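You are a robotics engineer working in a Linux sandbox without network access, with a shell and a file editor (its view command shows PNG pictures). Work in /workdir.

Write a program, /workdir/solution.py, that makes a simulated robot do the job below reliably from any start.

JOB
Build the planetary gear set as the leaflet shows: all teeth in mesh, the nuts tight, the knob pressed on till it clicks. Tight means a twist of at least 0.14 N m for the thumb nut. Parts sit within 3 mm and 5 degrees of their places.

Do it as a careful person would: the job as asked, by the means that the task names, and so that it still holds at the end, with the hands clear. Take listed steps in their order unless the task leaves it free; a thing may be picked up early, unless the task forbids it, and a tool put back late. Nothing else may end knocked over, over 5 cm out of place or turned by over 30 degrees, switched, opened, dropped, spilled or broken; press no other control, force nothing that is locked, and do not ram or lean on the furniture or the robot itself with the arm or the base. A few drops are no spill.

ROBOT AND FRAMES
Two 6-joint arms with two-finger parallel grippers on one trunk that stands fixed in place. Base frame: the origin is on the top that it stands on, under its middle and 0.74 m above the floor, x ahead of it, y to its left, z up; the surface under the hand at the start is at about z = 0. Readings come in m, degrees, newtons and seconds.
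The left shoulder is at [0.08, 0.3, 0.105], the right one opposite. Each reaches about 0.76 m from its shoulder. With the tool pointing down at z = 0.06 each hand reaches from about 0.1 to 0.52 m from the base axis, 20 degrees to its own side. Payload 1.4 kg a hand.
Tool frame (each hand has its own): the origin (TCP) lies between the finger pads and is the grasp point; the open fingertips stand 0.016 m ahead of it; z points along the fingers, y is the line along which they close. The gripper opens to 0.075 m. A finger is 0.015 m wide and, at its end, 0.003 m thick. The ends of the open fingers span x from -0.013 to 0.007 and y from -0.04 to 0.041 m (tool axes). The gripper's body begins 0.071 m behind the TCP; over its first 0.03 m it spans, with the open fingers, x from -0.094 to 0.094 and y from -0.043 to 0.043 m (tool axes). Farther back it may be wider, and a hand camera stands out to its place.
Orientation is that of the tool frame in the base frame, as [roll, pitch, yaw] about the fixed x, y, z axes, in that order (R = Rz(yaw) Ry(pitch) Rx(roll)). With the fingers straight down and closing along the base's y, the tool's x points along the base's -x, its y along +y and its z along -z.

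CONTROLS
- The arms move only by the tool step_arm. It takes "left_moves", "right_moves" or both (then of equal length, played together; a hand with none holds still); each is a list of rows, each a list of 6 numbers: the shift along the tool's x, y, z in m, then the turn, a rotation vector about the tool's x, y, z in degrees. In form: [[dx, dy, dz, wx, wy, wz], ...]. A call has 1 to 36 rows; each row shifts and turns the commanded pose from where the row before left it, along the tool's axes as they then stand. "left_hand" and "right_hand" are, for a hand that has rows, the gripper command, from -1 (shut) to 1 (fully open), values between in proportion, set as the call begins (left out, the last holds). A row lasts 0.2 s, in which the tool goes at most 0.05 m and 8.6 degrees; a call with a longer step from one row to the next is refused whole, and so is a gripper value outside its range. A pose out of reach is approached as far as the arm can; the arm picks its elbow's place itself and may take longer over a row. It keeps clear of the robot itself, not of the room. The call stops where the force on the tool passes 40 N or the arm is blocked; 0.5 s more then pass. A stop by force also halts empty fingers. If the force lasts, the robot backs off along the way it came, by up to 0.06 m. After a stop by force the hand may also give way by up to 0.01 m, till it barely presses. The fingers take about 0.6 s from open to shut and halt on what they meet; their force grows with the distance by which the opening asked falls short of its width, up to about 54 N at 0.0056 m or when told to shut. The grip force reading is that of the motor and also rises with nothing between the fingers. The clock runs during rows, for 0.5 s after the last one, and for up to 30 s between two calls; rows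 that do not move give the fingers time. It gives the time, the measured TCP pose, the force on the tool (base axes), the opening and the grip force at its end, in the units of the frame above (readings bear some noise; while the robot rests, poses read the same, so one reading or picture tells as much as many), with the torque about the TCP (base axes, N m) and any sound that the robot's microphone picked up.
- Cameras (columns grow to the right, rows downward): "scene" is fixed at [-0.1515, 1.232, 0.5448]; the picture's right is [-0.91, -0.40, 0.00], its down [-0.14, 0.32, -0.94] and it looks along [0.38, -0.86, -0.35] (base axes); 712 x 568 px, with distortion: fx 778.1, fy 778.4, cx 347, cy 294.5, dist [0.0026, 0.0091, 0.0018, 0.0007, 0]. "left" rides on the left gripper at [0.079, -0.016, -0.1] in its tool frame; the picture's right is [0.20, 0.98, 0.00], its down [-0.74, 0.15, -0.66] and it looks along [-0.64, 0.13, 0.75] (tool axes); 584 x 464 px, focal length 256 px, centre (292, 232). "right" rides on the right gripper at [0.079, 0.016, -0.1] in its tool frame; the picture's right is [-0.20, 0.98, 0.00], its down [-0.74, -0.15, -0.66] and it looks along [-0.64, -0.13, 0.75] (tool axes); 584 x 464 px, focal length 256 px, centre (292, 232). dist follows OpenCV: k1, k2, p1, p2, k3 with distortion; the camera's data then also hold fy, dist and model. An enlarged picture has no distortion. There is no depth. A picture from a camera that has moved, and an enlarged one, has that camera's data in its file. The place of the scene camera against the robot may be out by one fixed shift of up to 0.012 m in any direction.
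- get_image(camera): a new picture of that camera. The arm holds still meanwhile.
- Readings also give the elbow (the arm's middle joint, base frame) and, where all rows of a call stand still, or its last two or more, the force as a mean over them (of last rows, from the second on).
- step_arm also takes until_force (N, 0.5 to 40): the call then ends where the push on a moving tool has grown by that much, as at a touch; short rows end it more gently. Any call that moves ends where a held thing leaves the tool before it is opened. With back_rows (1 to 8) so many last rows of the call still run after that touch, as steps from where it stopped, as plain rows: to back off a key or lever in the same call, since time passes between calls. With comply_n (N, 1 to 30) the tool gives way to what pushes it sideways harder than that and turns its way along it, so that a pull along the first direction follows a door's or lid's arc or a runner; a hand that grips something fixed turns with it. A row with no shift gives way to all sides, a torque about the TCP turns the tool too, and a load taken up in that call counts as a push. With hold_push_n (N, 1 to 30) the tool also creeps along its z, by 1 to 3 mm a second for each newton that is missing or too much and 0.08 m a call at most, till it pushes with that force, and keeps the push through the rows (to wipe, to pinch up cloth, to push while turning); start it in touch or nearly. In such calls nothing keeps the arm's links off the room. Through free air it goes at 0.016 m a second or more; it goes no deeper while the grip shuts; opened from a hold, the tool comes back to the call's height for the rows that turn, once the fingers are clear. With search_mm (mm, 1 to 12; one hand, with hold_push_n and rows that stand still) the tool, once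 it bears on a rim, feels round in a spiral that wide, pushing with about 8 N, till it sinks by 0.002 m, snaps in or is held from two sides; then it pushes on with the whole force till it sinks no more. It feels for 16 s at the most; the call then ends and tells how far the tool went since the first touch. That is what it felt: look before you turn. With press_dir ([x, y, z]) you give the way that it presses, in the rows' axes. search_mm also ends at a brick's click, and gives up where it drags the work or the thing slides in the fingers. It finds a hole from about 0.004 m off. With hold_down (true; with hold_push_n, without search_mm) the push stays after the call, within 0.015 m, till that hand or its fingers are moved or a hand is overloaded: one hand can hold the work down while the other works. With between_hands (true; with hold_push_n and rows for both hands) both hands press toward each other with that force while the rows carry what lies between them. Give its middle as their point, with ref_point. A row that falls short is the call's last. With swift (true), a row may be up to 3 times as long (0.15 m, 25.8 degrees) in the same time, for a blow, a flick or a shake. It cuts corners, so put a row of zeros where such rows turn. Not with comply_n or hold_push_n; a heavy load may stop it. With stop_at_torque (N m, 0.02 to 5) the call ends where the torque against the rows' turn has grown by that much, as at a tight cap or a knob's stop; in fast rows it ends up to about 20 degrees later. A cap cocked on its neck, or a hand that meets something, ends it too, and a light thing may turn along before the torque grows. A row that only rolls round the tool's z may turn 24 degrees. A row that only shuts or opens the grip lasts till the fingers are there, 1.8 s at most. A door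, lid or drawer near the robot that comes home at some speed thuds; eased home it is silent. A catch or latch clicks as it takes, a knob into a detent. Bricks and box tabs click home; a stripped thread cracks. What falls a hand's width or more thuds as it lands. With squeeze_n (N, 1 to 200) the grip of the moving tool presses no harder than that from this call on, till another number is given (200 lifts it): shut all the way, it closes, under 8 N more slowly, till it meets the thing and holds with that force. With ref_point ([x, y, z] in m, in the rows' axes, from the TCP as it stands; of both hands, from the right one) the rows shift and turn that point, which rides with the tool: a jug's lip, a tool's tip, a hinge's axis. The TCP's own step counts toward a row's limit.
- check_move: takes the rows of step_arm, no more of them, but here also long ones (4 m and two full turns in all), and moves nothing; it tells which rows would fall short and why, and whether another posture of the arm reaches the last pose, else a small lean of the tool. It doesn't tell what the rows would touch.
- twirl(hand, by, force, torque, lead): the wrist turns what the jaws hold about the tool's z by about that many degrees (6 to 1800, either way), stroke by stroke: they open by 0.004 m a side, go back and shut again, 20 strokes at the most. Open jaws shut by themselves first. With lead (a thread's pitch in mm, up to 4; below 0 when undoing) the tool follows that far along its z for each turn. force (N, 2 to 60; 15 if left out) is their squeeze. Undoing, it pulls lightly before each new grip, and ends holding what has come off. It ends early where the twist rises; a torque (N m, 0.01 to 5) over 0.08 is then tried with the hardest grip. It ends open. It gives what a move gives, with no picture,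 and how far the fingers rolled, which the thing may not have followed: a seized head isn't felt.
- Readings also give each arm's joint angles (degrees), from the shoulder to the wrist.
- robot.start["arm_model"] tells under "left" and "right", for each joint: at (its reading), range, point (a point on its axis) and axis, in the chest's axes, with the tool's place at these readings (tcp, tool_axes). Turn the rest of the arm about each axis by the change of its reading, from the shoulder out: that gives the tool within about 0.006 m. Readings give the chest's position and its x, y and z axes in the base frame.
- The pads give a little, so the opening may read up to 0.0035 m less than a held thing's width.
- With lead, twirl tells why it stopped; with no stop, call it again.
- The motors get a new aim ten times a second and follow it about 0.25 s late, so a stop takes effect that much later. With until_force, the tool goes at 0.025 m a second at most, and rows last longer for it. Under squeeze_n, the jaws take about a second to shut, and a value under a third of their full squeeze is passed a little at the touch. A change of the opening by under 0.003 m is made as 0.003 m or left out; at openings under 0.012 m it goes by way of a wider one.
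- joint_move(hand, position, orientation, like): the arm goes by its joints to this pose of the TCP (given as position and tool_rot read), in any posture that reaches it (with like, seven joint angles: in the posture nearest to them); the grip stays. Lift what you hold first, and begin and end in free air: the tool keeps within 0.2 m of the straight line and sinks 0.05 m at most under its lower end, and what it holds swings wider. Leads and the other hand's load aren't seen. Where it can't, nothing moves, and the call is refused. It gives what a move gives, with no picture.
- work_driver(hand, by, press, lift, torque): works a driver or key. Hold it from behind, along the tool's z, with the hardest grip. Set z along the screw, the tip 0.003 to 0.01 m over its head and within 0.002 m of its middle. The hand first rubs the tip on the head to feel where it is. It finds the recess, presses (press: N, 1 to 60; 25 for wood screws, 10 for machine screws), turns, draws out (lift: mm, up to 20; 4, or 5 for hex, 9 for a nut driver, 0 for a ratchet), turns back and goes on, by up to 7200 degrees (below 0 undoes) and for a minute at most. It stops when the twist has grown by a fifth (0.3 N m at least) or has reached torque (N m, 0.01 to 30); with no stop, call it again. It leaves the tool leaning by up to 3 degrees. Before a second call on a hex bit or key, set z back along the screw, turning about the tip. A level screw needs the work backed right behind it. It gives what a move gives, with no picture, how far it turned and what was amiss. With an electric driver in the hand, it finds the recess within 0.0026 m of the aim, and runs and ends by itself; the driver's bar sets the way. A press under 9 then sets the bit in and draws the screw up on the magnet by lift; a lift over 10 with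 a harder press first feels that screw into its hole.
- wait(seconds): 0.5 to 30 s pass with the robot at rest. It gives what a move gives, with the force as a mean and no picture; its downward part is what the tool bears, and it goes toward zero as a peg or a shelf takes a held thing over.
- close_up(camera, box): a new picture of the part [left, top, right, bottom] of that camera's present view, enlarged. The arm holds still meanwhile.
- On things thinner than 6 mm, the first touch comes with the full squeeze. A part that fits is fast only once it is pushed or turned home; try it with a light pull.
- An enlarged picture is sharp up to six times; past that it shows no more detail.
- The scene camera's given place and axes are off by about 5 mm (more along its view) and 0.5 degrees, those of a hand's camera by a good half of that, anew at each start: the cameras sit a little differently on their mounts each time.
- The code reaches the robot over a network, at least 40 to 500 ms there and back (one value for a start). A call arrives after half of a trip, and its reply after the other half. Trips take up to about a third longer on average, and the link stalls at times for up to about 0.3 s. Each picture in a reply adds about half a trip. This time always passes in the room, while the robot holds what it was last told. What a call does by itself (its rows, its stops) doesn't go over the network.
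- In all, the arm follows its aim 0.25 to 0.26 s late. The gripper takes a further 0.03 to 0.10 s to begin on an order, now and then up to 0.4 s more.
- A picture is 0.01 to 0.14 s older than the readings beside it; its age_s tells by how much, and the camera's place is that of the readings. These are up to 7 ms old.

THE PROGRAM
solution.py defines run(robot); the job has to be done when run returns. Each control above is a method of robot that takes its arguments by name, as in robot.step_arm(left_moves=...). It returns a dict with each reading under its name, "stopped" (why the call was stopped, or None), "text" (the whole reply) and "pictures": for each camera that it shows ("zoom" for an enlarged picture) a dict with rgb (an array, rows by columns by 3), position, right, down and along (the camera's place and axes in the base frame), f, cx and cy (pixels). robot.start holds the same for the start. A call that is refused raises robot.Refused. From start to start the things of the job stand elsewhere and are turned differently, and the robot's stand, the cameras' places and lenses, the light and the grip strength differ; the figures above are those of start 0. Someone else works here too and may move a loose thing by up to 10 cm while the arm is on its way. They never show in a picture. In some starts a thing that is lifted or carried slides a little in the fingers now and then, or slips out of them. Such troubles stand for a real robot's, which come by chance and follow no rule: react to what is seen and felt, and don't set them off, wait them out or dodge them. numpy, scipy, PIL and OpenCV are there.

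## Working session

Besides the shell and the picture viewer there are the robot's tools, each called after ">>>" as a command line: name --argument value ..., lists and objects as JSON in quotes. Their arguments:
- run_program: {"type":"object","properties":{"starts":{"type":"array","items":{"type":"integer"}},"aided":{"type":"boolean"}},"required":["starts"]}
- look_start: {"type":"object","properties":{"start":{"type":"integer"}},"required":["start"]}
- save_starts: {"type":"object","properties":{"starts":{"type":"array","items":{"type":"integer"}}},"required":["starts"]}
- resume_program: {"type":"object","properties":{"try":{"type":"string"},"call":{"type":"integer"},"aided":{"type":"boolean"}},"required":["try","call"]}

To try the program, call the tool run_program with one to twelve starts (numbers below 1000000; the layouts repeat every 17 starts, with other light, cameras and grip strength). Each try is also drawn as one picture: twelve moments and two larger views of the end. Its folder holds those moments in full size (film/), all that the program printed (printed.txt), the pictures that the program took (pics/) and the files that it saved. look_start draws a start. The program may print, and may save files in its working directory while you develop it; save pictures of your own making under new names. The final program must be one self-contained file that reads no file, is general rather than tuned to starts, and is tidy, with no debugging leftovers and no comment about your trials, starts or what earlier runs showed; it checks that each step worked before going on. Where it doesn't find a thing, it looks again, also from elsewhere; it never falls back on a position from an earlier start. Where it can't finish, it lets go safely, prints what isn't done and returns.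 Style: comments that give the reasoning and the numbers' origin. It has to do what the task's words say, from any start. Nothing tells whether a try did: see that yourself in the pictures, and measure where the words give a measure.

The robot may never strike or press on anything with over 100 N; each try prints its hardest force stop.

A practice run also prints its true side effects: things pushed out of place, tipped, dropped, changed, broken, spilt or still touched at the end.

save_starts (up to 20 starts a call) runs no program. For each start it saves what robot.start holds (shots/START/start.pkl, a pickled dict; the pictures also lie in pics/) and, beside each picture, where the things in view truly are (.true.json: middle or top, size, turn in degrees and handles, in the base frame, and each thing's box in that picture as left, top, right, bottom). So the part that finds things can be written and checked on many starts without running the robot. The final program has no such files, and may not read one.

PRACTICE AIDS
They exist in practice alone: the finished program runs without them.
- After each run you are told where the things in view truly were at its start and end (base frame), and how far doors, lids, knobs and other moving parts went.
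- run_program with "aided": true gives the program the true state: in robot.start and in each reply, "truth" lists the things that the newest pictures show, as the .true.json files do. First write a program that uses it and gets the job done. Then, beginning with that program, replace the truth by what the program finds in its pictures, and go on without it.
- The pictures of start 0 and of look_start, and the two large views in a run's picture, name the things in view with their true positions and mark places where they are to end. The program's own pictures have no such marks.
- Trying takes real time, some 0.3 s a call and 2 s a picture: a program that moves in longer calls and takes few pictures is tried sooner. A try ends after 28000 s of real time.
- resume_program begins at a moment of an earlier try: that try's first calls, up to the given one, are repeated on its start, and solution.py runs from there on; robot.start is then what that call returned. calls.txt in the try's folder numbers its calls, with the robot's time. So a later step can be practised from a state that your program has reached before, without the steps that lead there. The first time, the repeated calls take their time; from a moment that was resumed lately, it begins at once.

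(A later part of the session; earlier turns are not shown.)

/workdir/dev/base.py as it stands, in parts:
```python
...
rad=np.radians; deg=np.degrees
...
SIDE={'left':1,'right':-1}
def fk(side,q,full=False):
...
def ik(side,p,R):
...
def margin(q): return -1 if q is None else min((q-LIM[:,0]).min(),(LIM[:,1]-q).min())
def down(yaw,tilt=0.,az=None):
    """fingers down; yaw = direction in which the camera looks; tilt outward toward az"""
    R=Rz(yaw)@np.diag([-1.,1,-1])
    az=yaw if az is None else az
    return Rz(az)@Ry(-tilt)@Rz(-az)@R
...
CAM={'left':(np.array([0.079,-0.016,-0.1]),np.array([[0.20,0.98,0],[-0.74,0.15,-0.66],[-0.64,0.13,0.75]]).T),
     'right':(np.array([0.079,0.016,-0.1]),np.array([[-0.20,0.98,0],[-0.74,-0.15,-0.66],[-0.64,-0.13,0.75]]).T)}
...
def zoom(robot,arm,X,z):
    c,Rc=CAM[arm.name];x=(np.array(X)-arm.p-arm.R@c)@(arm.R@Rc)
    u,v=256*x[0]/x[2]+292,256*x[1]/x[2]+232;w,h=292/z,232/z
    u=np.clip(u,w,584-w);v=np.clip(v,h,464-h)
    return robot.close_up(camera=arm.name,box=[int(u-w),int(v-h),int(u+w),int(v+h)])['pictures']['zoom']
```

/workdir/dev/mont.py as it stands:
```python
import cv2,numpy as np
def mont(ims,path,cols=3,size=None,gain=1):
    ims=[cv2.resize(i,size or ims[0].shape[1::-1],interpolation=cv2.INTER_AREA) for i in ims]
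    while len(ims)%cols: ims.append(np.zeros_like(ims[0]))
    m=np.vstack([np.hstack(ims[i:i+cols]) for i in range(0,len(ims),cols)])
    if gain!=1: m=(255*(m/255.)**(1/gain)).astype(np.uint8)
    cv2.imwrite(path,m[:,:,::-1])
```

View /workdir/start0/pics/000_left.png

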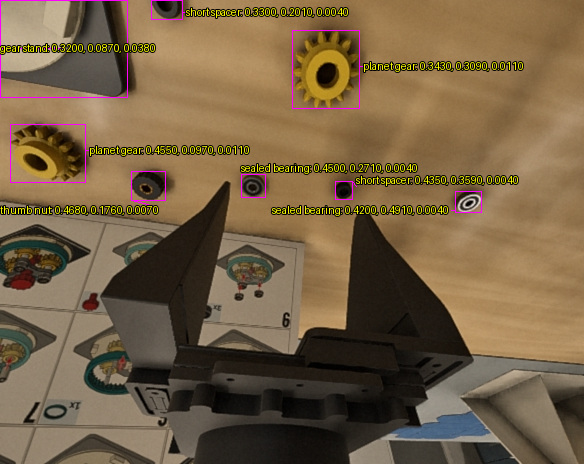

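```bash
cd /workdir/dev; cat > t.py <<'E'
from base import *
from mont import mont
import glob
ims=[cv2.imread(f)[:,:,::-1] for f in sorted(glob.glob('/workdir/runs/006_start16/pics/*zoom.png'))]
ims2=[cv2.imread(f)[:,:,::-1] for f in sorted(glob.glob('/workdir/runs/007_start7/pics/*zoom.png'))]
print(len(ims),len(ims2))
mont(ims[3:]+ims2,'a.png',6,(320,254),1.3)
for s in list(range(19))+[26,34]:
    d=pickle.load(open(f'/workdir/shots/{s}/start.pkl','rb'))
    o=[]
    for n in('left','right'):
        q=rad(np.array(d[n+'_joint angles'])[[0,1,3,4,5,6]]);p,R=fk(SIDE[n],q);o.append(np.round((p-d[n+'_position'])*1000,1))
    import json
    T=[t for t in json.load(open(f'/workdir/shots/{s}/pics/000_scene.true.json'))['things'] if t['name']=='gear stand']
    c=np.array(T[0]['centre'][:2]) if T else None
    print(s,*o,d['chest position'],c,T and T[0]['yaw'],T and [round(np.hypot(*(c-[.06,y])),3) for y in(.3,-.3)])
E
python3 t.py
```

```text
14 17
0 [ 0.1 -0.5  0.1] [-0.  -0.4 -0. ] [0.0001, -0.0, 0.105] [0.32  0.087] -87.0 [np.float64(0.336), np.float64(0.466)]
1 [-0.1 -0.   0.1] [-0.2  0.2  0.2] [0.0, -0.0, 0.105] [ 0.463 -0.307] -46.0 [np.float64(0.729), np.float64(0.403)]
2 [ 0.3 -0.1  0.2] [ 0.  -0.3 -0.2] [-0.0, -0.0001, 0.1049] [ 0.446 -0.383] -48.0 [np.float64(0.785), np.float64(0.395)]
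3 [-0.2  0.  -0. ] [-0.1 -0.3 -0.1] [0.0001, 0.0001, 0.1049] [ 0.336 -0.434] 64.0 [np.float64(0.784), np.float64(0.307)]
4 [ 0.2 -0.1 -0.2] [-0.1  0.4 -0.1] [-0.0001, 0.0001, 0.105] [ 0.324 -0.179] -45.0 [np.float64(0.547), np.float64(0.29)]
5 [-0.1 -0.2 -0.3] [ 0.1  0.2 -0.1] [-0.0002, -0.0001, 0.1049] [ 0.416 -0.268] -43.0 [np.float64(0.67), np.float64(0.357)]
6 [ 0.3 -0.1  0.1] [0.1 0.3 0.3] [-0.0001, -0.0001, 0.1049] [ 0.38 -0.3 ] -42.0 [np.float64(0.68), np.float64(0.32)]
7 [-0.  -0.3 -0.1] [0.1 0.1 0.1] [-0.0, -0.0001, 0.1049] [0.372 0.195] 176.0 [np.float64(0.329), np.float64(0.585)]
8 [ 0.  -0.1 -0.3] [ 0.   0.1 -0. ] [0.0001, 0.0, 0.105] [ 0.398 -0.385] 34.0 [np.float64(0.764), np.float64(0.349)]
9 [-0.1 -0.2  0.2] [ 0.2 -0.1 -0.2] [0.0, 0.0, 0.105] [ 0.187 -0.414] 66.0 [np.float64(0.725), np.float64(0.171)]
10 [ 0.2  0.1 -0. ] [ 0.3 -0.1  0. ] [0.0, -0.0, 0.105] [ 0.349 -0.331] -47.0 [np.float64(0.694), np.float64(0.291)]
11 [-0.1  0.2 -0. ] [-0.   0.1  0.3] [-0.0001, 0.0001, 0.1052] [0.31  0.164] -97.0 [np.float64(0.285), np.float64(0.527)]
12 [-0.3 -0.  -0.2] [ 0.5  0.1 -0.1] [-0.0, -0.0001, 0.1049] [ 0.431 -0.287] -40.0 [np.float64(0.694), np.float64(0.371)]
13 [ 0.1  0.4 -0.2] [ 0.  -0.   0.3] [0.0, 0.0001, 0.1049] [ 0.447 -0.326] -50.0 [np.float64(0.736), np.float64(0.388)]
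14 [-0.4  0.2  0.1] [-0.  -0.1  0. ] [-0.0, -0.0001, 0.1048] [0.293 0.074] -94.0 [np.float64(0.325), np.float64(0.441)]
15 [ 0.  -0.  -0.1] [0.2 0.2 0.3] [0.0, 0.0, 0.1049] [ 0.345 -0.247] 126.0 [np.float64(0.617), np.float64(0.29)]
16 [0.3 0.1 0.1] [-0.  -0.  -0.2] [-0.0001, 0.0001, 0.105] [0.301 0.058] -92.0 [np.float64(0.342), np.float64(0.432)]
17 [0.4 0.1 0.1] [ 0.1  0.2 -0.1] [0.0001, 0.0001, 0.105] [0.32  0.087] -87.0 [np.float64(0.336), np.float64(0.466)]
18 [-0.2 -0.3  0.1] [-0.2  0.3  0.1] [-0.0, 0.0, 0.1051] [ 0.463 -0.307] -46.0 [np.float64(0.729), np.float64(0.403)]
26 [-0.1  0.1 -0.1] [ 0.2  0.1 -0.1] [-0.0001, -0.0001, 0.105] [ 0.187 -0.414] 66.0 [np.float64(0.725), np.float64(0.171)]
34 [0.4 0.2 0.1] [ 0.3 -0.4 -0. ] [0.0, 0.0, 0.1049] [0.32  0.087] -87.0 [np.float64(0.336), np.float64(0.466)]
```

View /workdir/dev/a.png

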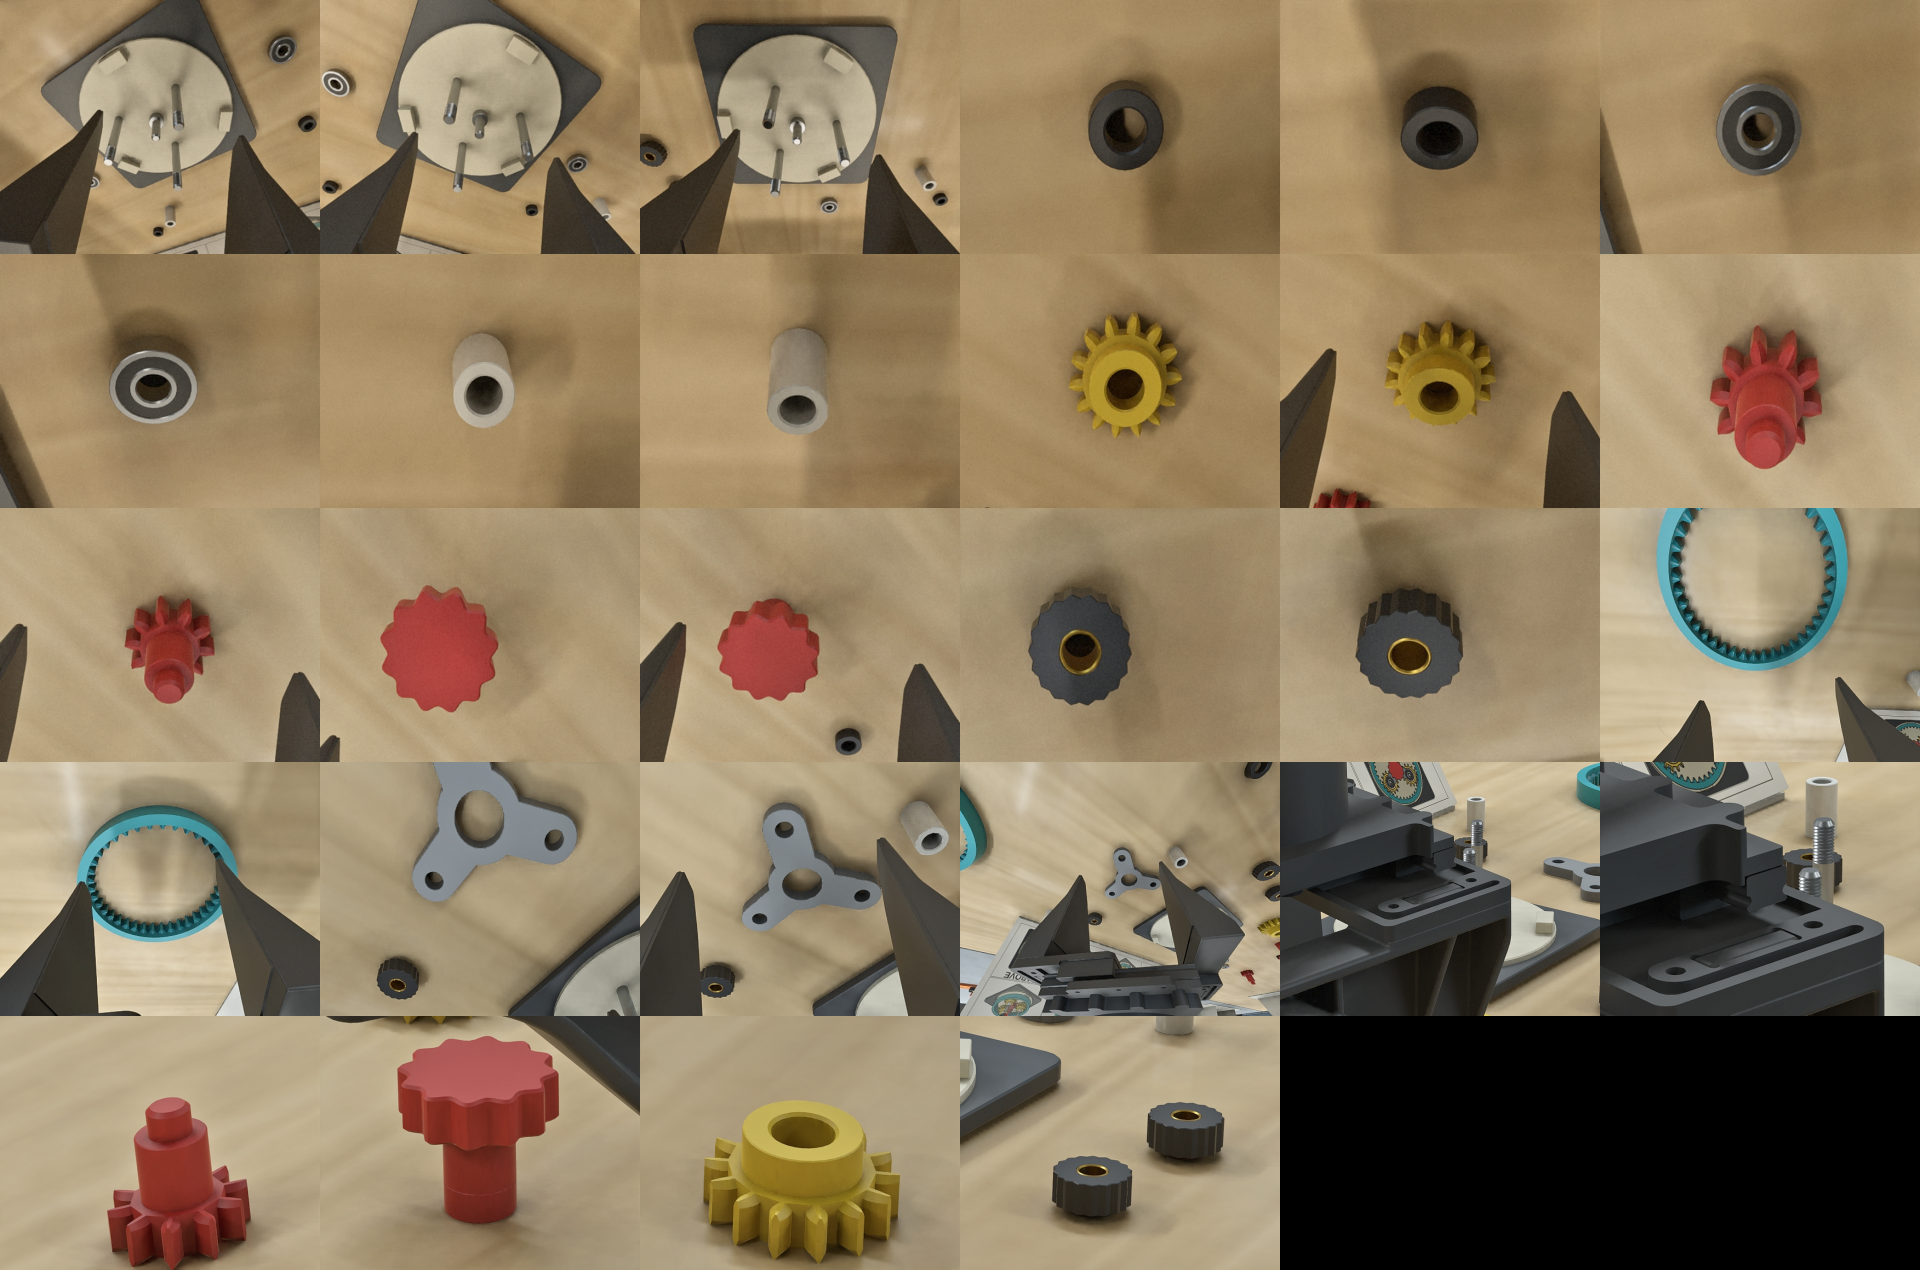

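```bash
mkdir -p /workdir/dev/src; cd /workdir/dev; cat kinerr_g.py; cat > t.py <<'E'
from base import *
import json
# highest survey poses for the right arm
side=-1
for r in (0.2,0.25,0.3):
  for tilt in (20,25,30,35):
    for yaw in (90,-90,100,-100):
        best=None
        for z in np.arange(0.45,0.1,-0.01):
            R=down(rad(yaw),rad(tilt),0.);q=ik(side,np.array([0.06+r,-0.3,z]),R)
            if margin(q)>rad(5): best=(z,q);break
        if best:
            z,q=best;c=np.array([r,0,z])+R@CAM['right'][0]
            print(r,tilt,yaw,'z %.2f'%z,'cam',c.round(2),deg(q).round())
P=[]
for s in range(17):
    for c in ['scene','left','right']:
        for t in json.load(open(f'/workdir/shots/{s}/pics/000_{c}.true.json'))['things']: P.append(t['centre'][:2])
P=np.array(P);print(P.min(0),P.max(0))
E
python3 t.py
```

```text
from base import *
def grav(side,q):
    p,R,P,A=fk(side,q,True)
    ms=[(1.4,(P[1]+P[2])/2,2),(1.0,(P[2]+P[3])/2,3),(0.45,(P[3]+P[4])/2,4),(0.4,P[4],5),(0.7,p+R@[-0.04,0,-0.09],6)]
    return np.array([sum(m*9.81*np.cross(c-P[j],[0,0,-1])@A[j] for m,c,k in ms if k>j) for j in range(6)])
0.2 20 90 z 0.22 cam [ 0.15 -0.08  0.31] [ 17. -28. 106.  82.  96. -74.]
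0.2 20 -90 z 0.22 cam [0.18 0.08 0.32] [-17. -28. 106.  82.  84.  74.]
0.2 20 100 z 0.22 cam [ 0.16 -0.08  0.31] [ 18. -29. 108.  83.  96. -83.]
0.2 20 -100 z 0.22 cam [0.19 0.08 0.32] [-18. -29. 108.  83.  84.  83.]
0.2 25 90 z 0.24 cam [ 0.14 -0.08  0.32] [ 19. -30. 104.  82.  98. -73.]
0.2 25 -90 z 0.24 cam [0.17 0.08 0.34] [-19. -30. 104.  82.  82.  73.]
0.2 25 100 z 0.24 cam [ 0.16 -0.08  0.33] [ 19. -32. 106.  82.  98. -82.]
0.2 25 -100 z 0.24 cam [0.18 0.08 0.34] [-19. -32. 106.  82.  82.  82.]
0.2 30 90 z 0.26 cam [ 0.14 -0.08  0.34] [ 21. -32. 102.  82. 100. -72.]
0.2 30 -90 z 0.26 cam [0.16 0.08 0.35] [-21. -32. 102.  82.  80.  72.]
0.2 30 100 z 0.26 cam [ 0.15 -0.08  0.35] [ 21. -34. 104.  82. 101. -81.]
0.2 30 -100 z 0.26 cam [0.18 0.08 0.36] [-21. -34. 104.  82.  79.  81.]
0.2 35 90 z 0.29 cam [ 0.13 -0.08  0.36] [ 23. -32.  97.  83. 103. -71.]
0.2 35 -90 z 0.29 cam [0.16 0.08 0.38] [-23. -32.  97.  83.  77.  71.]
0.2 35 100 z 0.29 cam [ 0.14 -0.08  0.37] [ 24. -34.  98.  83. 103. -80.]
0.2 35 -100 z 0.29 cam [0.17 0.08 0.39] [-24. -34.  98.  83.  77.  80.]
0.25 20 90 z 0.24 cam [ 0.2  -0.08  0.33] [ 13. -16.  95.  82.  94. -78.]
0.25 20 -90 z 0.24 cam [0.23 0.08 0.34] [-13. -16.  95.  82.  86.  78.]
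0.25 20 100 z 0.24 cam [ 0.21 -0.08  0.33] [ 13. -18.  97.  82.  94. -88.]
0.25 20 -100 z 0.24 cam [0.24 0.08 0.34] [-13. -18.  97.  82.  86.  88.]
0.25 25 90 z 0.26 cam [ 0.19 -0.08  0.34] [ 14. -19.  93.  81.  96. -77.]
0.25 25 -90 z 0.26 cam [0.22 0.08 0.36] [-14. -19.  93.  81.  84.  77.]
0.25 25 100 z 0.26 cam [ 0.21 -0.08  0.35] [ 14. -21.  95.  81.  96. -87.]
0.25 25 -100 z 0.26 cam [0.23 0.08 0.36] [-14. -21.  95.  81.  84.  87.]
0.25 30 90 z 0.29 cam [ 0.19 -0.08  0.37] [ 15. -20.  88.  82.  97. -77.]
0.25 30 -90 z 0.29 cam [0.21 0.08 0.38] [-15. -20.  88.  82.  83.  77.]
0.25 30 100 z 0.29 cam [ 0.2  -0.08  0.38] [ 15. -22.  90.  82.  97. -87.]
0.25 30 -100 z 0.29 cam [0.23 0.08 0.39] [-15. -22.  90.  82.  83.  87.]
0.25 35 90 z 0.31 cam [ 0.18 -0.08  0.38] [ 16. -22.  87.  81.  99. -77.]
0.25 35 -90 z 0.31 cam [0.21 0.08 0.4 ] [-16. -22.  87.  81.  81.  77.]
0.25 35 100 z 0.32 cam [ 0.19 -0.08  0.4 ] [ 16. -22.  85.  83.  99. -87.]
0.25 35 -100 z 0.32 cam [0.22 0.08 0.42] [-16. -22.  85.  83.  81.  87.]
0.3 20 90 z 0.25 cam [ 0.25 -0.08  0.34] [ 10.  -6.  84.  82.  93. -80.]
0.3 20 -90 z 0.25 cam [0.28 0.08 0.35] [-10.  -6.  84.  82.  87.  80.]
0.3 20 100 z 0.25 cam [ 0.26 -0.08  0.34] [ 10.  -7.  86.  82.  94. -90.]
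0.3 20 -100 z 0.25 cam [0.29 0.08 0.35] [-10.  -7.  86.  82.  86.  90.]
0.3 25 90 z 0.28 cam [ 0.24 -0.08  0.36] [ 11.  -7.  80.  83.  95. -80.]
0.3 25 -90 z 0.28 cam [0.27 0.08 0.38] [-11.  -7.  80.  83.  85.  80.]
0.3 25 100 z 0.28 cam [ 0.26 -0.08  0.37] [ 11.  -9.  82.  82.  95. -90.]
0.3 25 -100 z 0.28 cam [0.28 0.08 0.38] [-11.  -9.  82.  82.  85.  90.]
0.3 30 90 z 0.30 cam [ 0.24 -0.08  0.38] [ 11.  -9.  79.  81.  96. -80.]
0.3 30 -90 z 0.30 cam [0.26 0.08 0.39] [-11.  -9.  79.  81.  84.  80.]
0.3 30 100 z 0.30 cam [ 0.25 -0.08  0.39] [ 12. -11.  81.  81.  96. -90.]
0.3 30 -100 z 0.30 cam [0.28 0.08 0.4 ] [-12. -11.  81.  81.  84.  90.]
0.3 35 90 z 0.33 cam [ 0.23 -0.08  0.4 ] [ 12. -10.  74.  82.  97. -80.]
0.3 35 -90 z 0.33 cam [0.26 0.08 0.42] [-12. -10.  74.  82.  83.  80.]
0.3 35 100 z 0.33 cam [ 0.24 -0.08  0.41] [ 12. -12.  76.  81.  97. -90.]
0.3 35 -100 z 0.33 cam [0.27 0.08 0.43] [-12. -12.  76.  81.  83.  90.]
[ 0.001 -0.678] [0.823 0.595]
```

```bash
cd /workdir/dev; cat > src/10_math.py <<'E'
import itertools

import cv2
import numpy as np
from scipy.optimize import least_squares
from scipy.spatial.transform import Rotation

# ---------------------------------------------------------------- poses (4 x 4 matrices)

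rad, norm = np.radians, np.linalg.norm
TAU = 2 * np.pi
UP = np.array([0.0, 0.0, 1.0])


def frame(rotation=np.eye(3), position=(0, 0, 0)):
    pose = np.eye(4)
    pose[:3, :3], pose[:3, 3] = rotation, position
    return pose


def shift(x, y, z):
    return frame(position=(x, y, z))


def turn(axis, angle):
    """Rotation about axis number 0, 1 or 2."""
    pose, i, j = np.eye(4), (axis + 1) % 3, (axis + 2) % 3
    pose[i, i] = pose[j, j] = np.cos(angle)
    pose[j, i] = np.sin(angle)
    pose[i, j] = -pose[j, i]
    return pose


def inv(pose):
    return frame(pose[:3, :3].T, -pose[:3, 3] @ pose[:3, :3])


def act(pose, points):
    return np.asarray(points) @ pose[:3, :3].T + pose[:3, 3]


def to_pose(vector):
    """Pose from a shift and a rotation vector."""
    return frame(cv2.Rodrigues(np.array(vector[3:], float))[0], vector[:3])


def to_vector(pose):
    return np.r_[pose[:3, 3], Rotation.from_matrix(pose[:3, :3]).as_rotvec()]


def standing(x, y, z=0.0, yaw=0.0):
    return shift(x, y, z) @ turn(2, yaw)


def yaw_of(pose):
    return np.arctan2(pose[1, 0], pose[0, 0])


def lean_of(pose):
    """Angle between the z axis of the pose and the vertical."""
    return np.arccos(np.clip(pose[2, 2], -1, 1))


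def bearing_of(vector):
    return np.arctan2(vector[1], vector[0])


def polar(radius, angle):
    return np.stack([radius * np.cos(angle), radius * np.sin(angle)], -1)


def wrap(angle, period=TAU):
    return (angle + period / 2) % period - period / 2


def between(start, end, share):
    return start @ to_pose(share * to_vector(inv(start) @ end))


def hand_pose(position, yaw, tilt=0.0):
    """Fingers down, the camera looking toward yaw; a tilt swings the fingers that way too, the pads staying upright."""
    return standing(*position, yaw) @ turn(1, np.pi - tilt)


class Trouble(Exception):
    """A step did not work out."""

E
cat > src/20_arm.py <<'E'

# ---------------------------------------------------------------- the arms
# Link lengths and joint ranges are those of robot.start["arm_model"]; side is +1 for left, -1 for right.

UPPER_ARM, FOREARM, WRIST_LINK, HAND = 0.264, (0.245, 0.06), 0.074, (0.1663, -0.044)
RANGES = rad([[-148, 173], [-88, 118], [2, 175], [-88, 88], [2, 178], [-118, 118]])
TIP = 0.016  # fingertips ahead of the TCP
FULL_OPENING = 0.075


def links(side, q):
    """Frames of shoulder, elbow, forearm end, wrist and tool."""
    shoulder = standing(0.06, 0.3 * side, 0.105, -side * q[0]) @ shift(0.02, 0, 0) @ turn(1, q[1])
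    elbow = shoulder @ shift(0, 0, UPPER_ARM) @ turn(1, q[2] - np.pi / 2)
    end = elbow @ shift(FOREARM[0], 0, FOREARM[1]) @ turn(1, q[3])
    wrist = end @ shift(WRIST_LINK, 0, 0) @ turn(2, side * (q[4] - np.pi / 2))
    tool = wrist @ turn(0, -side * q[5]) @ shift(HAND[0], 0, HAND[1]) @ turn(1, np.pi / 2)
    return shoulder, elbow, end, wrist, tool


def forward(side, q):
    return links(side, q)[-1]


def inverse(side, tool):
    """Joint angles with the elbow up, or None beyond the stretched arm."""
    wrist = act(tool, (HAND[1] * -1, 0, HAND[0] * -1) * np.array([-1, 1, 1])) - (0.06, 0.3 * side, 0.105)
    azimuth = bearing_of(wrist)
    hand = turn(2, -azimuth) @ tool @ turn(1, -np.pi / 2)
    pitch = wrap(np.arctan2(-hand[2, 0], hand[0, 0]) - np.pi / 2) + np.pi / 2
    out, up = norm(wrist[:2]) - 0.02 - WRIST_LINK * np.cos(pitch), wrist[2] + WRIST_LINK * np.sin(pitch)
    a, b, c = UPPER_ARM, np.hypot(*FOREARM), np.hypot(out, up)
    if not a - b < c < a + b:
        return None
    q2 = np.arctan2(out, up) - np.arccos((a * a + c * c - b * b) / (2 * a * c))
    q3 = np.pi - np.arccos((a * a + b * b - c * c) / (2 * a * b)) + np.arctan2(FOREARM[1], FOREARM[0])
    return np.array([-side * azimuth, q2, q3, pitch - q2 - q3 + np.pi / 2,
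                     np.pi / 2 + side * np.arcsin(np.clip(hand[1, 0], -1, 1)),
                     -side * np.arctan2(-hand[1, 2], hand[1, 1])])


def camera_frame(shot):
    axes = np.array([shot["right"], shot["down"], shot["along"]]).T
    return frame(Rotation.from_matrix(axes).as_matrix(), shot["position"])


class Arm:
    """One arm. Joint angles q are as read; poses are true ones, as far as the calibration knows them."""

    def __init__(self, robot, name):
        self.robot, self.name = robot, name
        self.side = 1 if name == "left" else -1
        self.base = np.array([0.06, 0.3 * self.side])
        self.offset, self.skew = np.zeros(6), np.eye(4)
        self.note(robot.start)
        self.given_mount = inv(forward(self.side, self.q)) @ camera_frame(robot.start["pictures"][name])
        self.mount = self.given_mount

    def note(self, reply):
        def reading(key):
            return reply[self.name + "_" + key]
        rotation = Rotation.from_euler("xyz", reading("tool_rot"), degrees=True).as_matrix()
        self.q = inverse(self.side, frame(rotation, reading("position")))
        if self.q is None:
            self.q = rad(np.delete(reading("joint angles"), 2))
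        self.width = reading("grip_width")
        self.force = np.array(reply.get(self.name + "_mean force", reading("force")))
        self.torque = np.array(reading("wrist_torque"))
        self.reply = reply
        return reply

    def pose_at(self, q):
        return forward(self.side, q + self.offset) @ self.skew

    @property
    def pose(self):
        return self.pose_at(self.q)

    @property
    def camera(self):
        return self.pose @ self.mount

    def joints(self, pose, spare=rad(3)):
        """Joint readings that give this pose, or None if a joint would come closer to its stop than spare."""
        q = inverse(self.side, pose @ inv(self.skew))
        if q is None:
            return None
        q = q - self.offset
        return q if np.all((q > RANGES[:, 0] + spare) & (q < RANGES[:, 1] - spare)) else None

    def command(self, q):
        """The commanded pose under which the soft arm comes to rest at q."""
        return forward(self.side, q)

    def step(self, rows, opening=None, **options):
        options[self.name + "_moves"] = np.array(rows, float).tolist()
        if opening is not None:
            options[self.name + "_hand"] = float(np.clip(2 * opening / FULL_OPENING - 1, -1, 1))
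        return self.note(self.robot.step_arm(**options))

    def rows(self, path, stride):
        """Rows along straight joint-space legs, none longer than stride or 8 degrees."""
        rows, start = [], self.q
        for end in path:
            count = 1
            while True:
                poses = [self.command(start + (end - start) * k / count) for k in range(count + 1)]
                leg = [to_vector(inv(a) @ b) for a, b in zip(poses, poses[1:])]
                excess = max(max(norm(row[:3]) / stride, norm(row[3:]) / rad(8)) for row in leg)
                if excess <= 1:
                    break
                count = max(count + 1, int(count * excess))
            rows += [np.r_[row[:3], np.degrees(row[3:])] for row in leg]
            start = end
        return rows

    def follow(self, path, stride=0.04, rest=0, **options):
        """Plays a path of joint angles, then rest still rows; tells why it was stopped, if it was."""
        rows = self.rows(path, stride) + [np.zeros(6)] * rest
        for first in range(0, len(rows), 36):
            stopped = self.step(rows[first:first + 36], **options)["stopped"]
            if stopped:
                return stopped
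        return None

E
sed -i 's|wrist = act(tool, (HAND\[1\] \* -1, 0, HAND\[0\] \* -1) \* np.array(\[-1, 1, 1\]))|wrist = act(tool, (HAND[1], 0, -HAND[0]))|' src/20_arm.py
cat > build.sh <<'E'
cat /workdir/dev/src/*.py > /workdir/dev/main.py
E
sh build.sh; cat > t.py <<'E'
import main as M, base as B, numpy as np
for side in(1,-1):
  for i in range(5):
    q=np.radians([20,20,80,50,70,40])+np.random.randn(6)*.3
    T=M.forward(side,q);p,R=B.fk(side,q);print(np.abs(T-M.frame(R,p)).max(),np.abs(M.inverse(side,T)-q).max(),end=' | ')
print(np.abs(M.hand_pose((0,0,0),.4,.3)[:3,:3]-B.down(.4,.3)).max())
E
python3 t.py
```

```text
5.551115123125783e-17 4.440892098500626e-16 | 5.551115123125783e-17 1.609823385706477e-15 | 6.245004513516506e-17 6.661338147750939e-16 | 5.551115123125783e-17 2.220446049250313e-16 | 5.551115123125783e-17 2.220446049250313e-16 | 5.551115123125783e-17 4.440892098500626e-16 | 5.551115123125783e-17 1.1102230246251565e-16 | 5.551115123125783e-17 4.440892098500626e-16 | 5.551115123125783e-17 1.6653345369377348e-16 | 5.898059818321144e-17 2.220446049250313e-16 | 1.1102230246251565e-16
```

```bash
cd /workdir/dev; cat > rec.py <<'E'
import pickle, cv2, numpy as np, glob
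def pack(r):
    r=dict(r);r['pictures']={k:{**p,'rgb':cv2.imencode('.png',p['rgb'],[cv2.IMWRITE_PNG_COMPRESSION,1])[1]} for k,p in (r.get('pictures') or {}).items()};return r
def unpack(r):
    r=dict(r);r['pictures']={k:{**p,'rgb':cv2.imdecode(p['rgb'],1)} for k,p in r['pictures'].items()};return r
class Recorder:
    def __init__(s,robot):
        s.robot=robot;s.start=robot.start;s.Refused=robot.Refused;s.f=open('rec.pkl','wb');s.n=0;s.log('start',{},robot.start);s.last=robot.start
    def log(s,name,k,r):
        pickle.dump((name,k,pack(r) if isinstance(r,dict) else r),s.f);s.f.flush()
    def mark(s,**k): s.log('mark',k,None)
    def __getattr__(s,name):
        def call(**k):
            try: r=getattr(s.robot,name)(**k)
            except s.Refused as e: s.log(name,k,'refused '+str(e));raise
            s.n+=1;s.log(name,k,r);s.last=r;return r
        return call
def load(d):
    f=open(d+'/rec.pkl','rb')
    while True:
        try: yield pickle.load(f)
        except (EOFError,pickle.UnpicklingError): return
def runs(n): return sorted(glob.glob(f'/workdir/runs/{n:03d}_*'),key=lambda d:int(d.split('start')[-1]))
E
cat > /workdir/solution.py <<'E'
import sys; sys.path.insert(0,'/workdir/dev')
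from main import *
from rec import Recorder
def run(robot):
    robot=Recorder(robot)
    arms=[Arm(robot,n) for n in('left','right')]
    def high(q1,q6): return rad([q1,-25,90,80,90,q6])
    for a in arms:
        q=high(np.degrees(a.q[0]),0)
        s=a.follow([q,high(-110,-100)])
        if s:print('stopped',s)
    for a in arms:
        robot.mark(what='fingers',arm=a.name)
        for w in (0.075,0.03,0.0):
            a.step(np.zeros((4,6)),w)
            robot.close_up(camera=a.name,box=[175,120,409,306])
        for q6,azs in((-100,range(-110,52,23)),(80,range(60,-92,-21))):
            for q1 in azs:
                s=a.follow([high(q1,q6)],rest=1)
                if s:print('stopped',a.name,q1,s)
                robot.mark(what='survey',arm=a.name,q=(q1,q6))
                robot.get_image(camera=a.name)
                for x in(0,175,350): robot.close_up(camera=a.name,box=[x,0,x+234,186])
        a.follow([high(-90,0)])
    for a in arms:
        for i,(r,z,yaw,tilt) in enumerate([(.25,.15,0,0),(.2,.12,60,0),(.25,.12,-60,0),(.25,.2,0,30),(.3,.25,90,0),(.2,.15,0,20)]):
            T=hand_pose((0.06,a.side*(0.3+r),z),a.side*np.pi/2+rad(yaw),rad(tilt))
            if a.joints(T) is None: continue
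            try: robot.joint_move(hand=a.name,position=T[:3,3].tolist(),orientation=Rotation.from_matrix(T[:3,:3]).as_euler('xyz',degrees=True).tolist())
            except robot.Refused as e: print(e);continue
            a.note(robot.wait(seconds=0.5))
            print(a.name,np.degrees(a.joints(T)-a.q).round(2),(T[:3,3]-a.pose[:3,3]).round(4))
E
```

```text
(no output)
```

>>> run_program --starts '[0,2]' --aided true

```text
start 0: the program ran to its end; ended at 151 s after 196 calls; force stops 0; side effects: none; picture: runs/011_start0/film.png
truly, at the start (base frame, m): gear stand middle [0.32, 0.087, 0.038], turned -87.0 degrees; short spacer middle [0.435, 0.359, 0.004], turned -168.0 degrees; sealed bearing middle [0.42, 0.491, 0.004], turned 102.0 degrees; planet gear middle [0.343, 0.309, 0.011], turned -128.0 degrees; sun gear middle [0.254, 0.222, 0.019], turned 26.0 degrees; short spacer middle [0.33, 0.201, 0.004], turned 150.0 degrees; sealed bearing middle [0.203, 0.444, 0.004], turned -86.0 degrees; ring gear middle [0.366, -0.306, 0.009], turned 55.0 degrees; planet gear middle [0.181, 0.219, 0.011], turned -20.0 degrees; short spacer middle [0.401, -0.061, 0.004], turned -57.0 degrees; sealed bearing middle [0.45, 0.271, 0.004], turned 144.0 degrees; planet gear middle [0.455, 0.097, 0.011], turned 20.0 degrees; long spacer middle [0.182, -0.164, 0.013], turned 70.0 degrees; thumb nut middle [0.449, -0.068, 0.007], turned -129.0 degrees; thumb nut middle [0.468, 0.176, 0.007], turned 72.0 degrees; hand knob middle [0.511, 0.431, 0.021], turned -164.0 degrees
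truly, at the end (base frame, m): gear stand middle [0.32, 0.087, 0.038], turned -87.0 degrees; short spacer middle [0.435, 0.359, 0.004], turned -168.0 degrees; sealed bearing middle [0.42, 0.491, 0.004], turned 102.0 degrees; planet gear middle [0.343, 0.309, 0.011], turned -128.0 degrees; sun gear middle [0.254, 0.222, 0.019], turned 26.0 degrees; short spacer middle [0.33, 0.201, 0.004], turned 150.0 degrees; sealed bearing middle [0.203, 0.444, 0.004], turned -86.0 degrees; ring gear middle [0.366, -0.306, 0.009], turned 55.0 degrees; planet gear middle [0.181, 0.219, 0.011], turned -20.0 degrees; short spacer middle [0.401, -0.061, 0.004], turned -57.0 degrees; sealed bearing middle [0.45, 0.271, 0.004], turned 144.0 degrees; planet gear middle [0.455, 0.097, 0.011], turned 20.0 degrees; thumb nut middle [0.449, -0.068, 0.007], turned -129.0 degrees; thumb nut middle [0.468, 0.176, 0.007], turned 72.0 degrees; hand knob middle [0.511, 0.431, 0.021], turned -164.0 degrees; purple tray middle [0.19, 0.825, 0.014], turned -93.0 degrees
left [ 0.2  -0.61  0.33  0.28  0.4   0.6 ] [ 0.0002 -0.0029  0.0015]
left [-0.16 -0.19  0.28 -0.22  0.01 -0.16] [-0.0006 -0.0004 -0.0006]
left [ 0.21  0.14 -0.16 -0.13  0.12  0.21] [0.0008 0.0012 0.0001]
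left [-0.18 -0.09  0.02 -0.03 -0.19  0.19] [-0.0001 -0.0001  0.0003]
left [ 0.   -0.02  0.28 -0.06  0.23 -0.18] [-0.0008 -0.0007 -0.0013]
right [ 0.05  0.04 -0.02 -0.02 -0.   -0.05] [ 0.0002 -0.0002 -0.0001]
right [ 0.16 -0.5   0.4  -0.4   0.02  0.06] [ 0.0005  0.0002 -0.0002]
right [-0.07  0.12 -0.22 -0.16  0.17  0.33] [-0.0009 -0.0018  0.0002]
right [ 0.4  -0.24  0.32 -0.19  0.2   0.17] [ 0.0013  0.0005 -0.0006]
right [ 0.1  -0.31  0.34 -0.02  0.07 -0.09] [ 0.0001  0.0013 -0.0007]

start 2: the program ran to its end; ended at 166 s after 196 calls; force stops 0; side effects: none; picture: runs/011_start2/film.png
truly, at the start (base frame, m): gear stand middle [0.446, -0.383, 0.038], turned -48.0 degrees; short spacer middle [0.331, -0.106, 0.004], turned -27.0 degrees; sealed bearing middle [0.356, -0.507, 0.004], turned -44.0 degrees; planet gear middle [0.12, -0.207, 0.011], turned 122.0 degrees; sun gear middle [0.211, -0.212, 0.019], turned -54.0 degrees; long spacer middle [0.273, -0.46, 0.013], turned -59.0 degrees; short spacer middle [0.377, -0.287, 0.004], turned -77.0 degrees; sealed bearing middle [0.193, -0.123, 0.004], turned -26.0 degrees; ring gear middle [0.615, -0.499, 0.009], turned -44.0 degrees; planet gear middle [0.302, 0.019, 0.011], turned -84.0 degrees; long spacer middle [0.319, -0.438, 0.013], turned 14.0 degrees; short spacer middle [0.558, -0.293, 0.004], turned -21.0 degrees; sealed bearing middle [0.466, -0.212, 0.004], turned -83.0 degrees; planet gear middle [0.304, -0.299, 0.011], turned 65.0 degrees; long spacer middle [0.452, -0.545, 0.013], turned 131.0 degrees; carrier plate middle [0.522, -0.678, 0.004], turned 150.0 degrees
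truly, at the end (base frame, m): gear stand middle [0.446, -0.383, 0.038], turned -48.0 degrees; short spacer middle [0.331, -0.106, 0.004], turned -27.0 degrees; sealed bearing middle [0.356, -0.507, 0.004], turned -44.0 degrees; planet gear middle [0.12, -0.207, 0.011], turned 122.0 degrees; sun gear middle [0.211, -0.212, 0.019], turned -54.0 degrees; long spacer middle [0.273, -0.46, 0.013], turned -59.0 degrees; short spacer middle [0.377, -0.287, 0.004], turned -77.0 degrees; sealed bearing middle [0.193, -0.123, 0.004], turned -26.0 degrees; ring gear middle [0.615, -0.499, 0.009], turned -44.0 degrees; planet gear middle [0.302, 0.019, 0.011], turned -84.0 degrees; long spacer middle [0.319, -0.438, 0.013], turned 14.0 degrees; short spacer middle [0.558, -0.293, 0.004], turned -21.0 degrees; sealed bearing middle [0.466, -0.212, 0.004], turned -83.0 degrees; planet gear middle [0.304, -0.299, 0.011], turned 65.0 degrees; long spacer middle [0.452, -0.545, 0.013], turned 131.0 degrees; carrier plate middle [0.522, -0.678, 0.004], turned 150.0 degrees
left [ 0.01  0.09 -0.19  0.1  -0.3  -0.29] [0.0007 0.0004 0.0004]
left [-0.07 -0.3   0.14 -0.05 -0.05  0.03] [-0.     -0.0004  0.0004]
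left [ 0.02 -0.03 -0.05 -0.12 -0.1  -0.18] [0.0004 0.0008 0.0002]
left [-0.09 -0.23  0.31 -0.08  0.4   0.35] [-0.0013 -0.0009 -0.0007]
left [-0.06 -0.2   0.37 -0.08 -0.22 -0.05] [ 0.0004 -0.0011 -0.0012]
right [ 0.02 -0.1  -0.05  0.15 -0.1  -0.08] [0.0003 0.0005 0.0007]
right [-0.01 -0.29  0.2  -0.04 -0.15 -0.21] [ 0.0002  0.0007 -0.    ]
right [-0.02  0.04 -0.15 -0.1   0.1   0.28] [-0.0004 -0.0012  0.0003]
right [ 0.02 -0.25  0.22 -0.17 -0.04  0.11] [ 0.0003  0.0003 -0.    ]
right [ 0.02 -0.28  0.21 -0.13 -0.03 -0.07] [ 0.0001  0.0004 -0.0001]
```

```bash
cd /workdir/dev; cat > t.py <<'E'
from rec import *
from mont import mont
ims=[];Z=[]
for n,k,r in load('/workdir/runs/011_start2'):
    if n=='get_image' and k['camera']=='right': ims.append(unpack(r)['pictures']['right']['rgb'])
mont(ims,'a.png',4,(438,348),1.2)
E
python3 t.py; ls -la /workdir/runs/011_start2; du -sh /workdir/runs/011_start2
```

```text
total 46432
drwxr-xr-x  4 agent agent     4096 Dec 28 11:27 .
drwxr-xr-x 15 agent agent     4096 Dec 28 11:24 ..
-rw-r--r--  1 agent agent     3893 Jan  1  1970 calls.txt
drwxr-xr-x  2 agent agent     4096 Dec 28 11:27 film
-rw-r--r--  1 agent agent  1435224 Jan  1  1970 film.png
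drwxr-xr-x  2 agent agent    12288 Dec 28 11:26 pics
-rw-r--r--  1 agent agent      686 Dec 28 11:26 printed.txt
-rw-r--r--  1 agent agent 46064892 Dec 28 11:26 rec.pkl
-rw-r--r--  1 agent agent     1621 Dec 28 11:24 solution.py
92M	/workdir/runs/011_start2
```

View /workdir/dev/a.png

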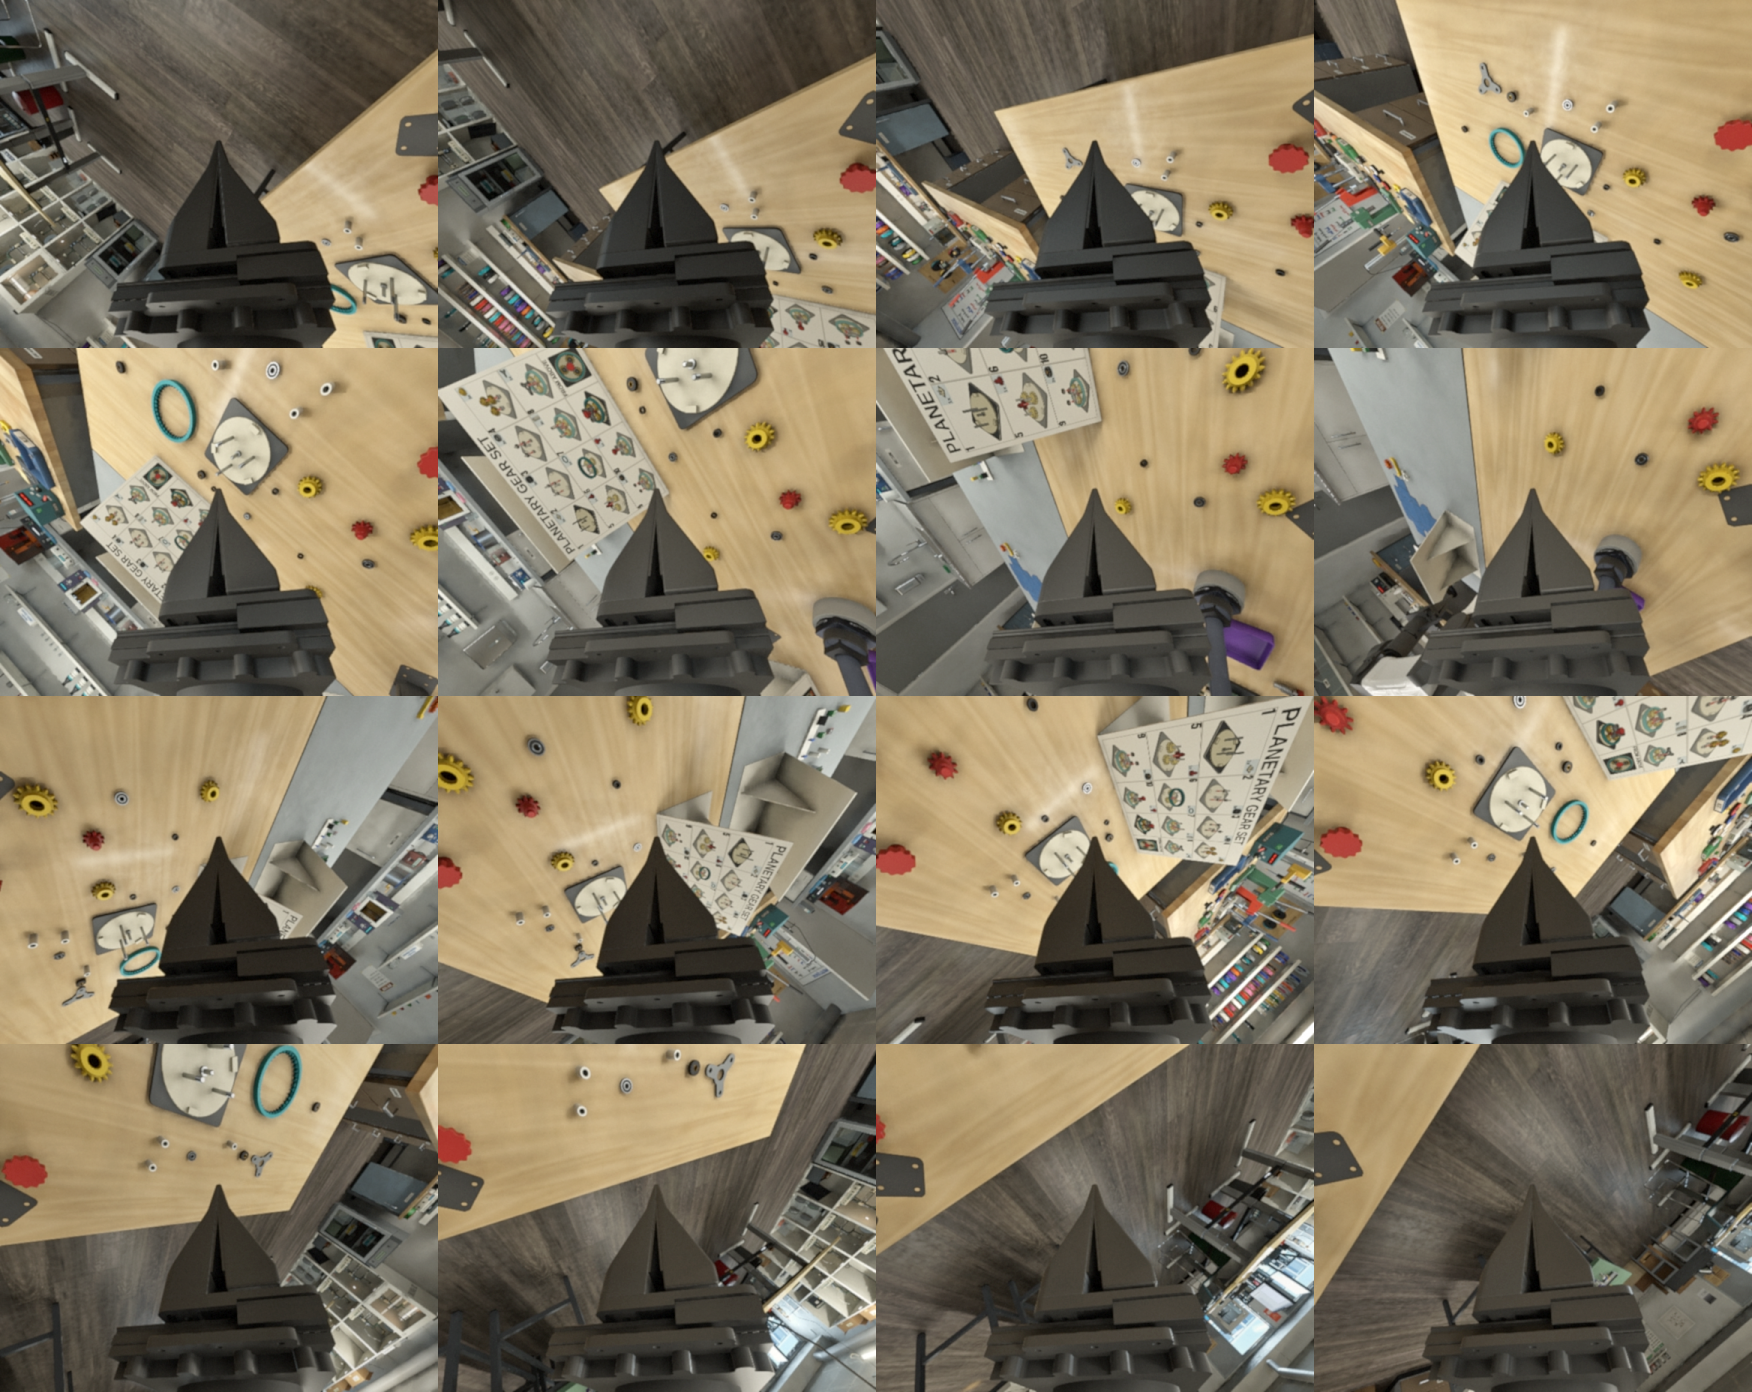

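```bash
cat > /workdir/solution.py <<'E'
import sys; sys.path.insert(0,'/workdir/dev')
from main import *
from rec import Recorder
def run(robot):
    robot=Recorder(robot)
    arms=[Arm(robot,n) for n in('left','right')]
    def high(q1,q6): return rad([q1,-30,102,80,90,q6])
    for a in arms:
        q=high(np.degrees(a.q[0]),0)
        s=a.follow([q,high(-90,-100)])
        if s:print('stopped',s)
    for a in arms:
        for q6,azs in((-100,range(-90,52,20)),(80,range(70,-72,-20))):
            for q1 in azs:
                s=a.follow([high(q1,q6)],rest=1)
                if s:print('stopped',a.name,q1,s)
                robot.mark(what='survey',arm=a.name,q=(q1,q6))
                for x in(0,292): robot.close_up(camera=a.name,box=[x,0,x+292,232])
        a.follow([high(-90,0)])
    robot.get_image(camera='scene')
E
```

```text
(no output)
```

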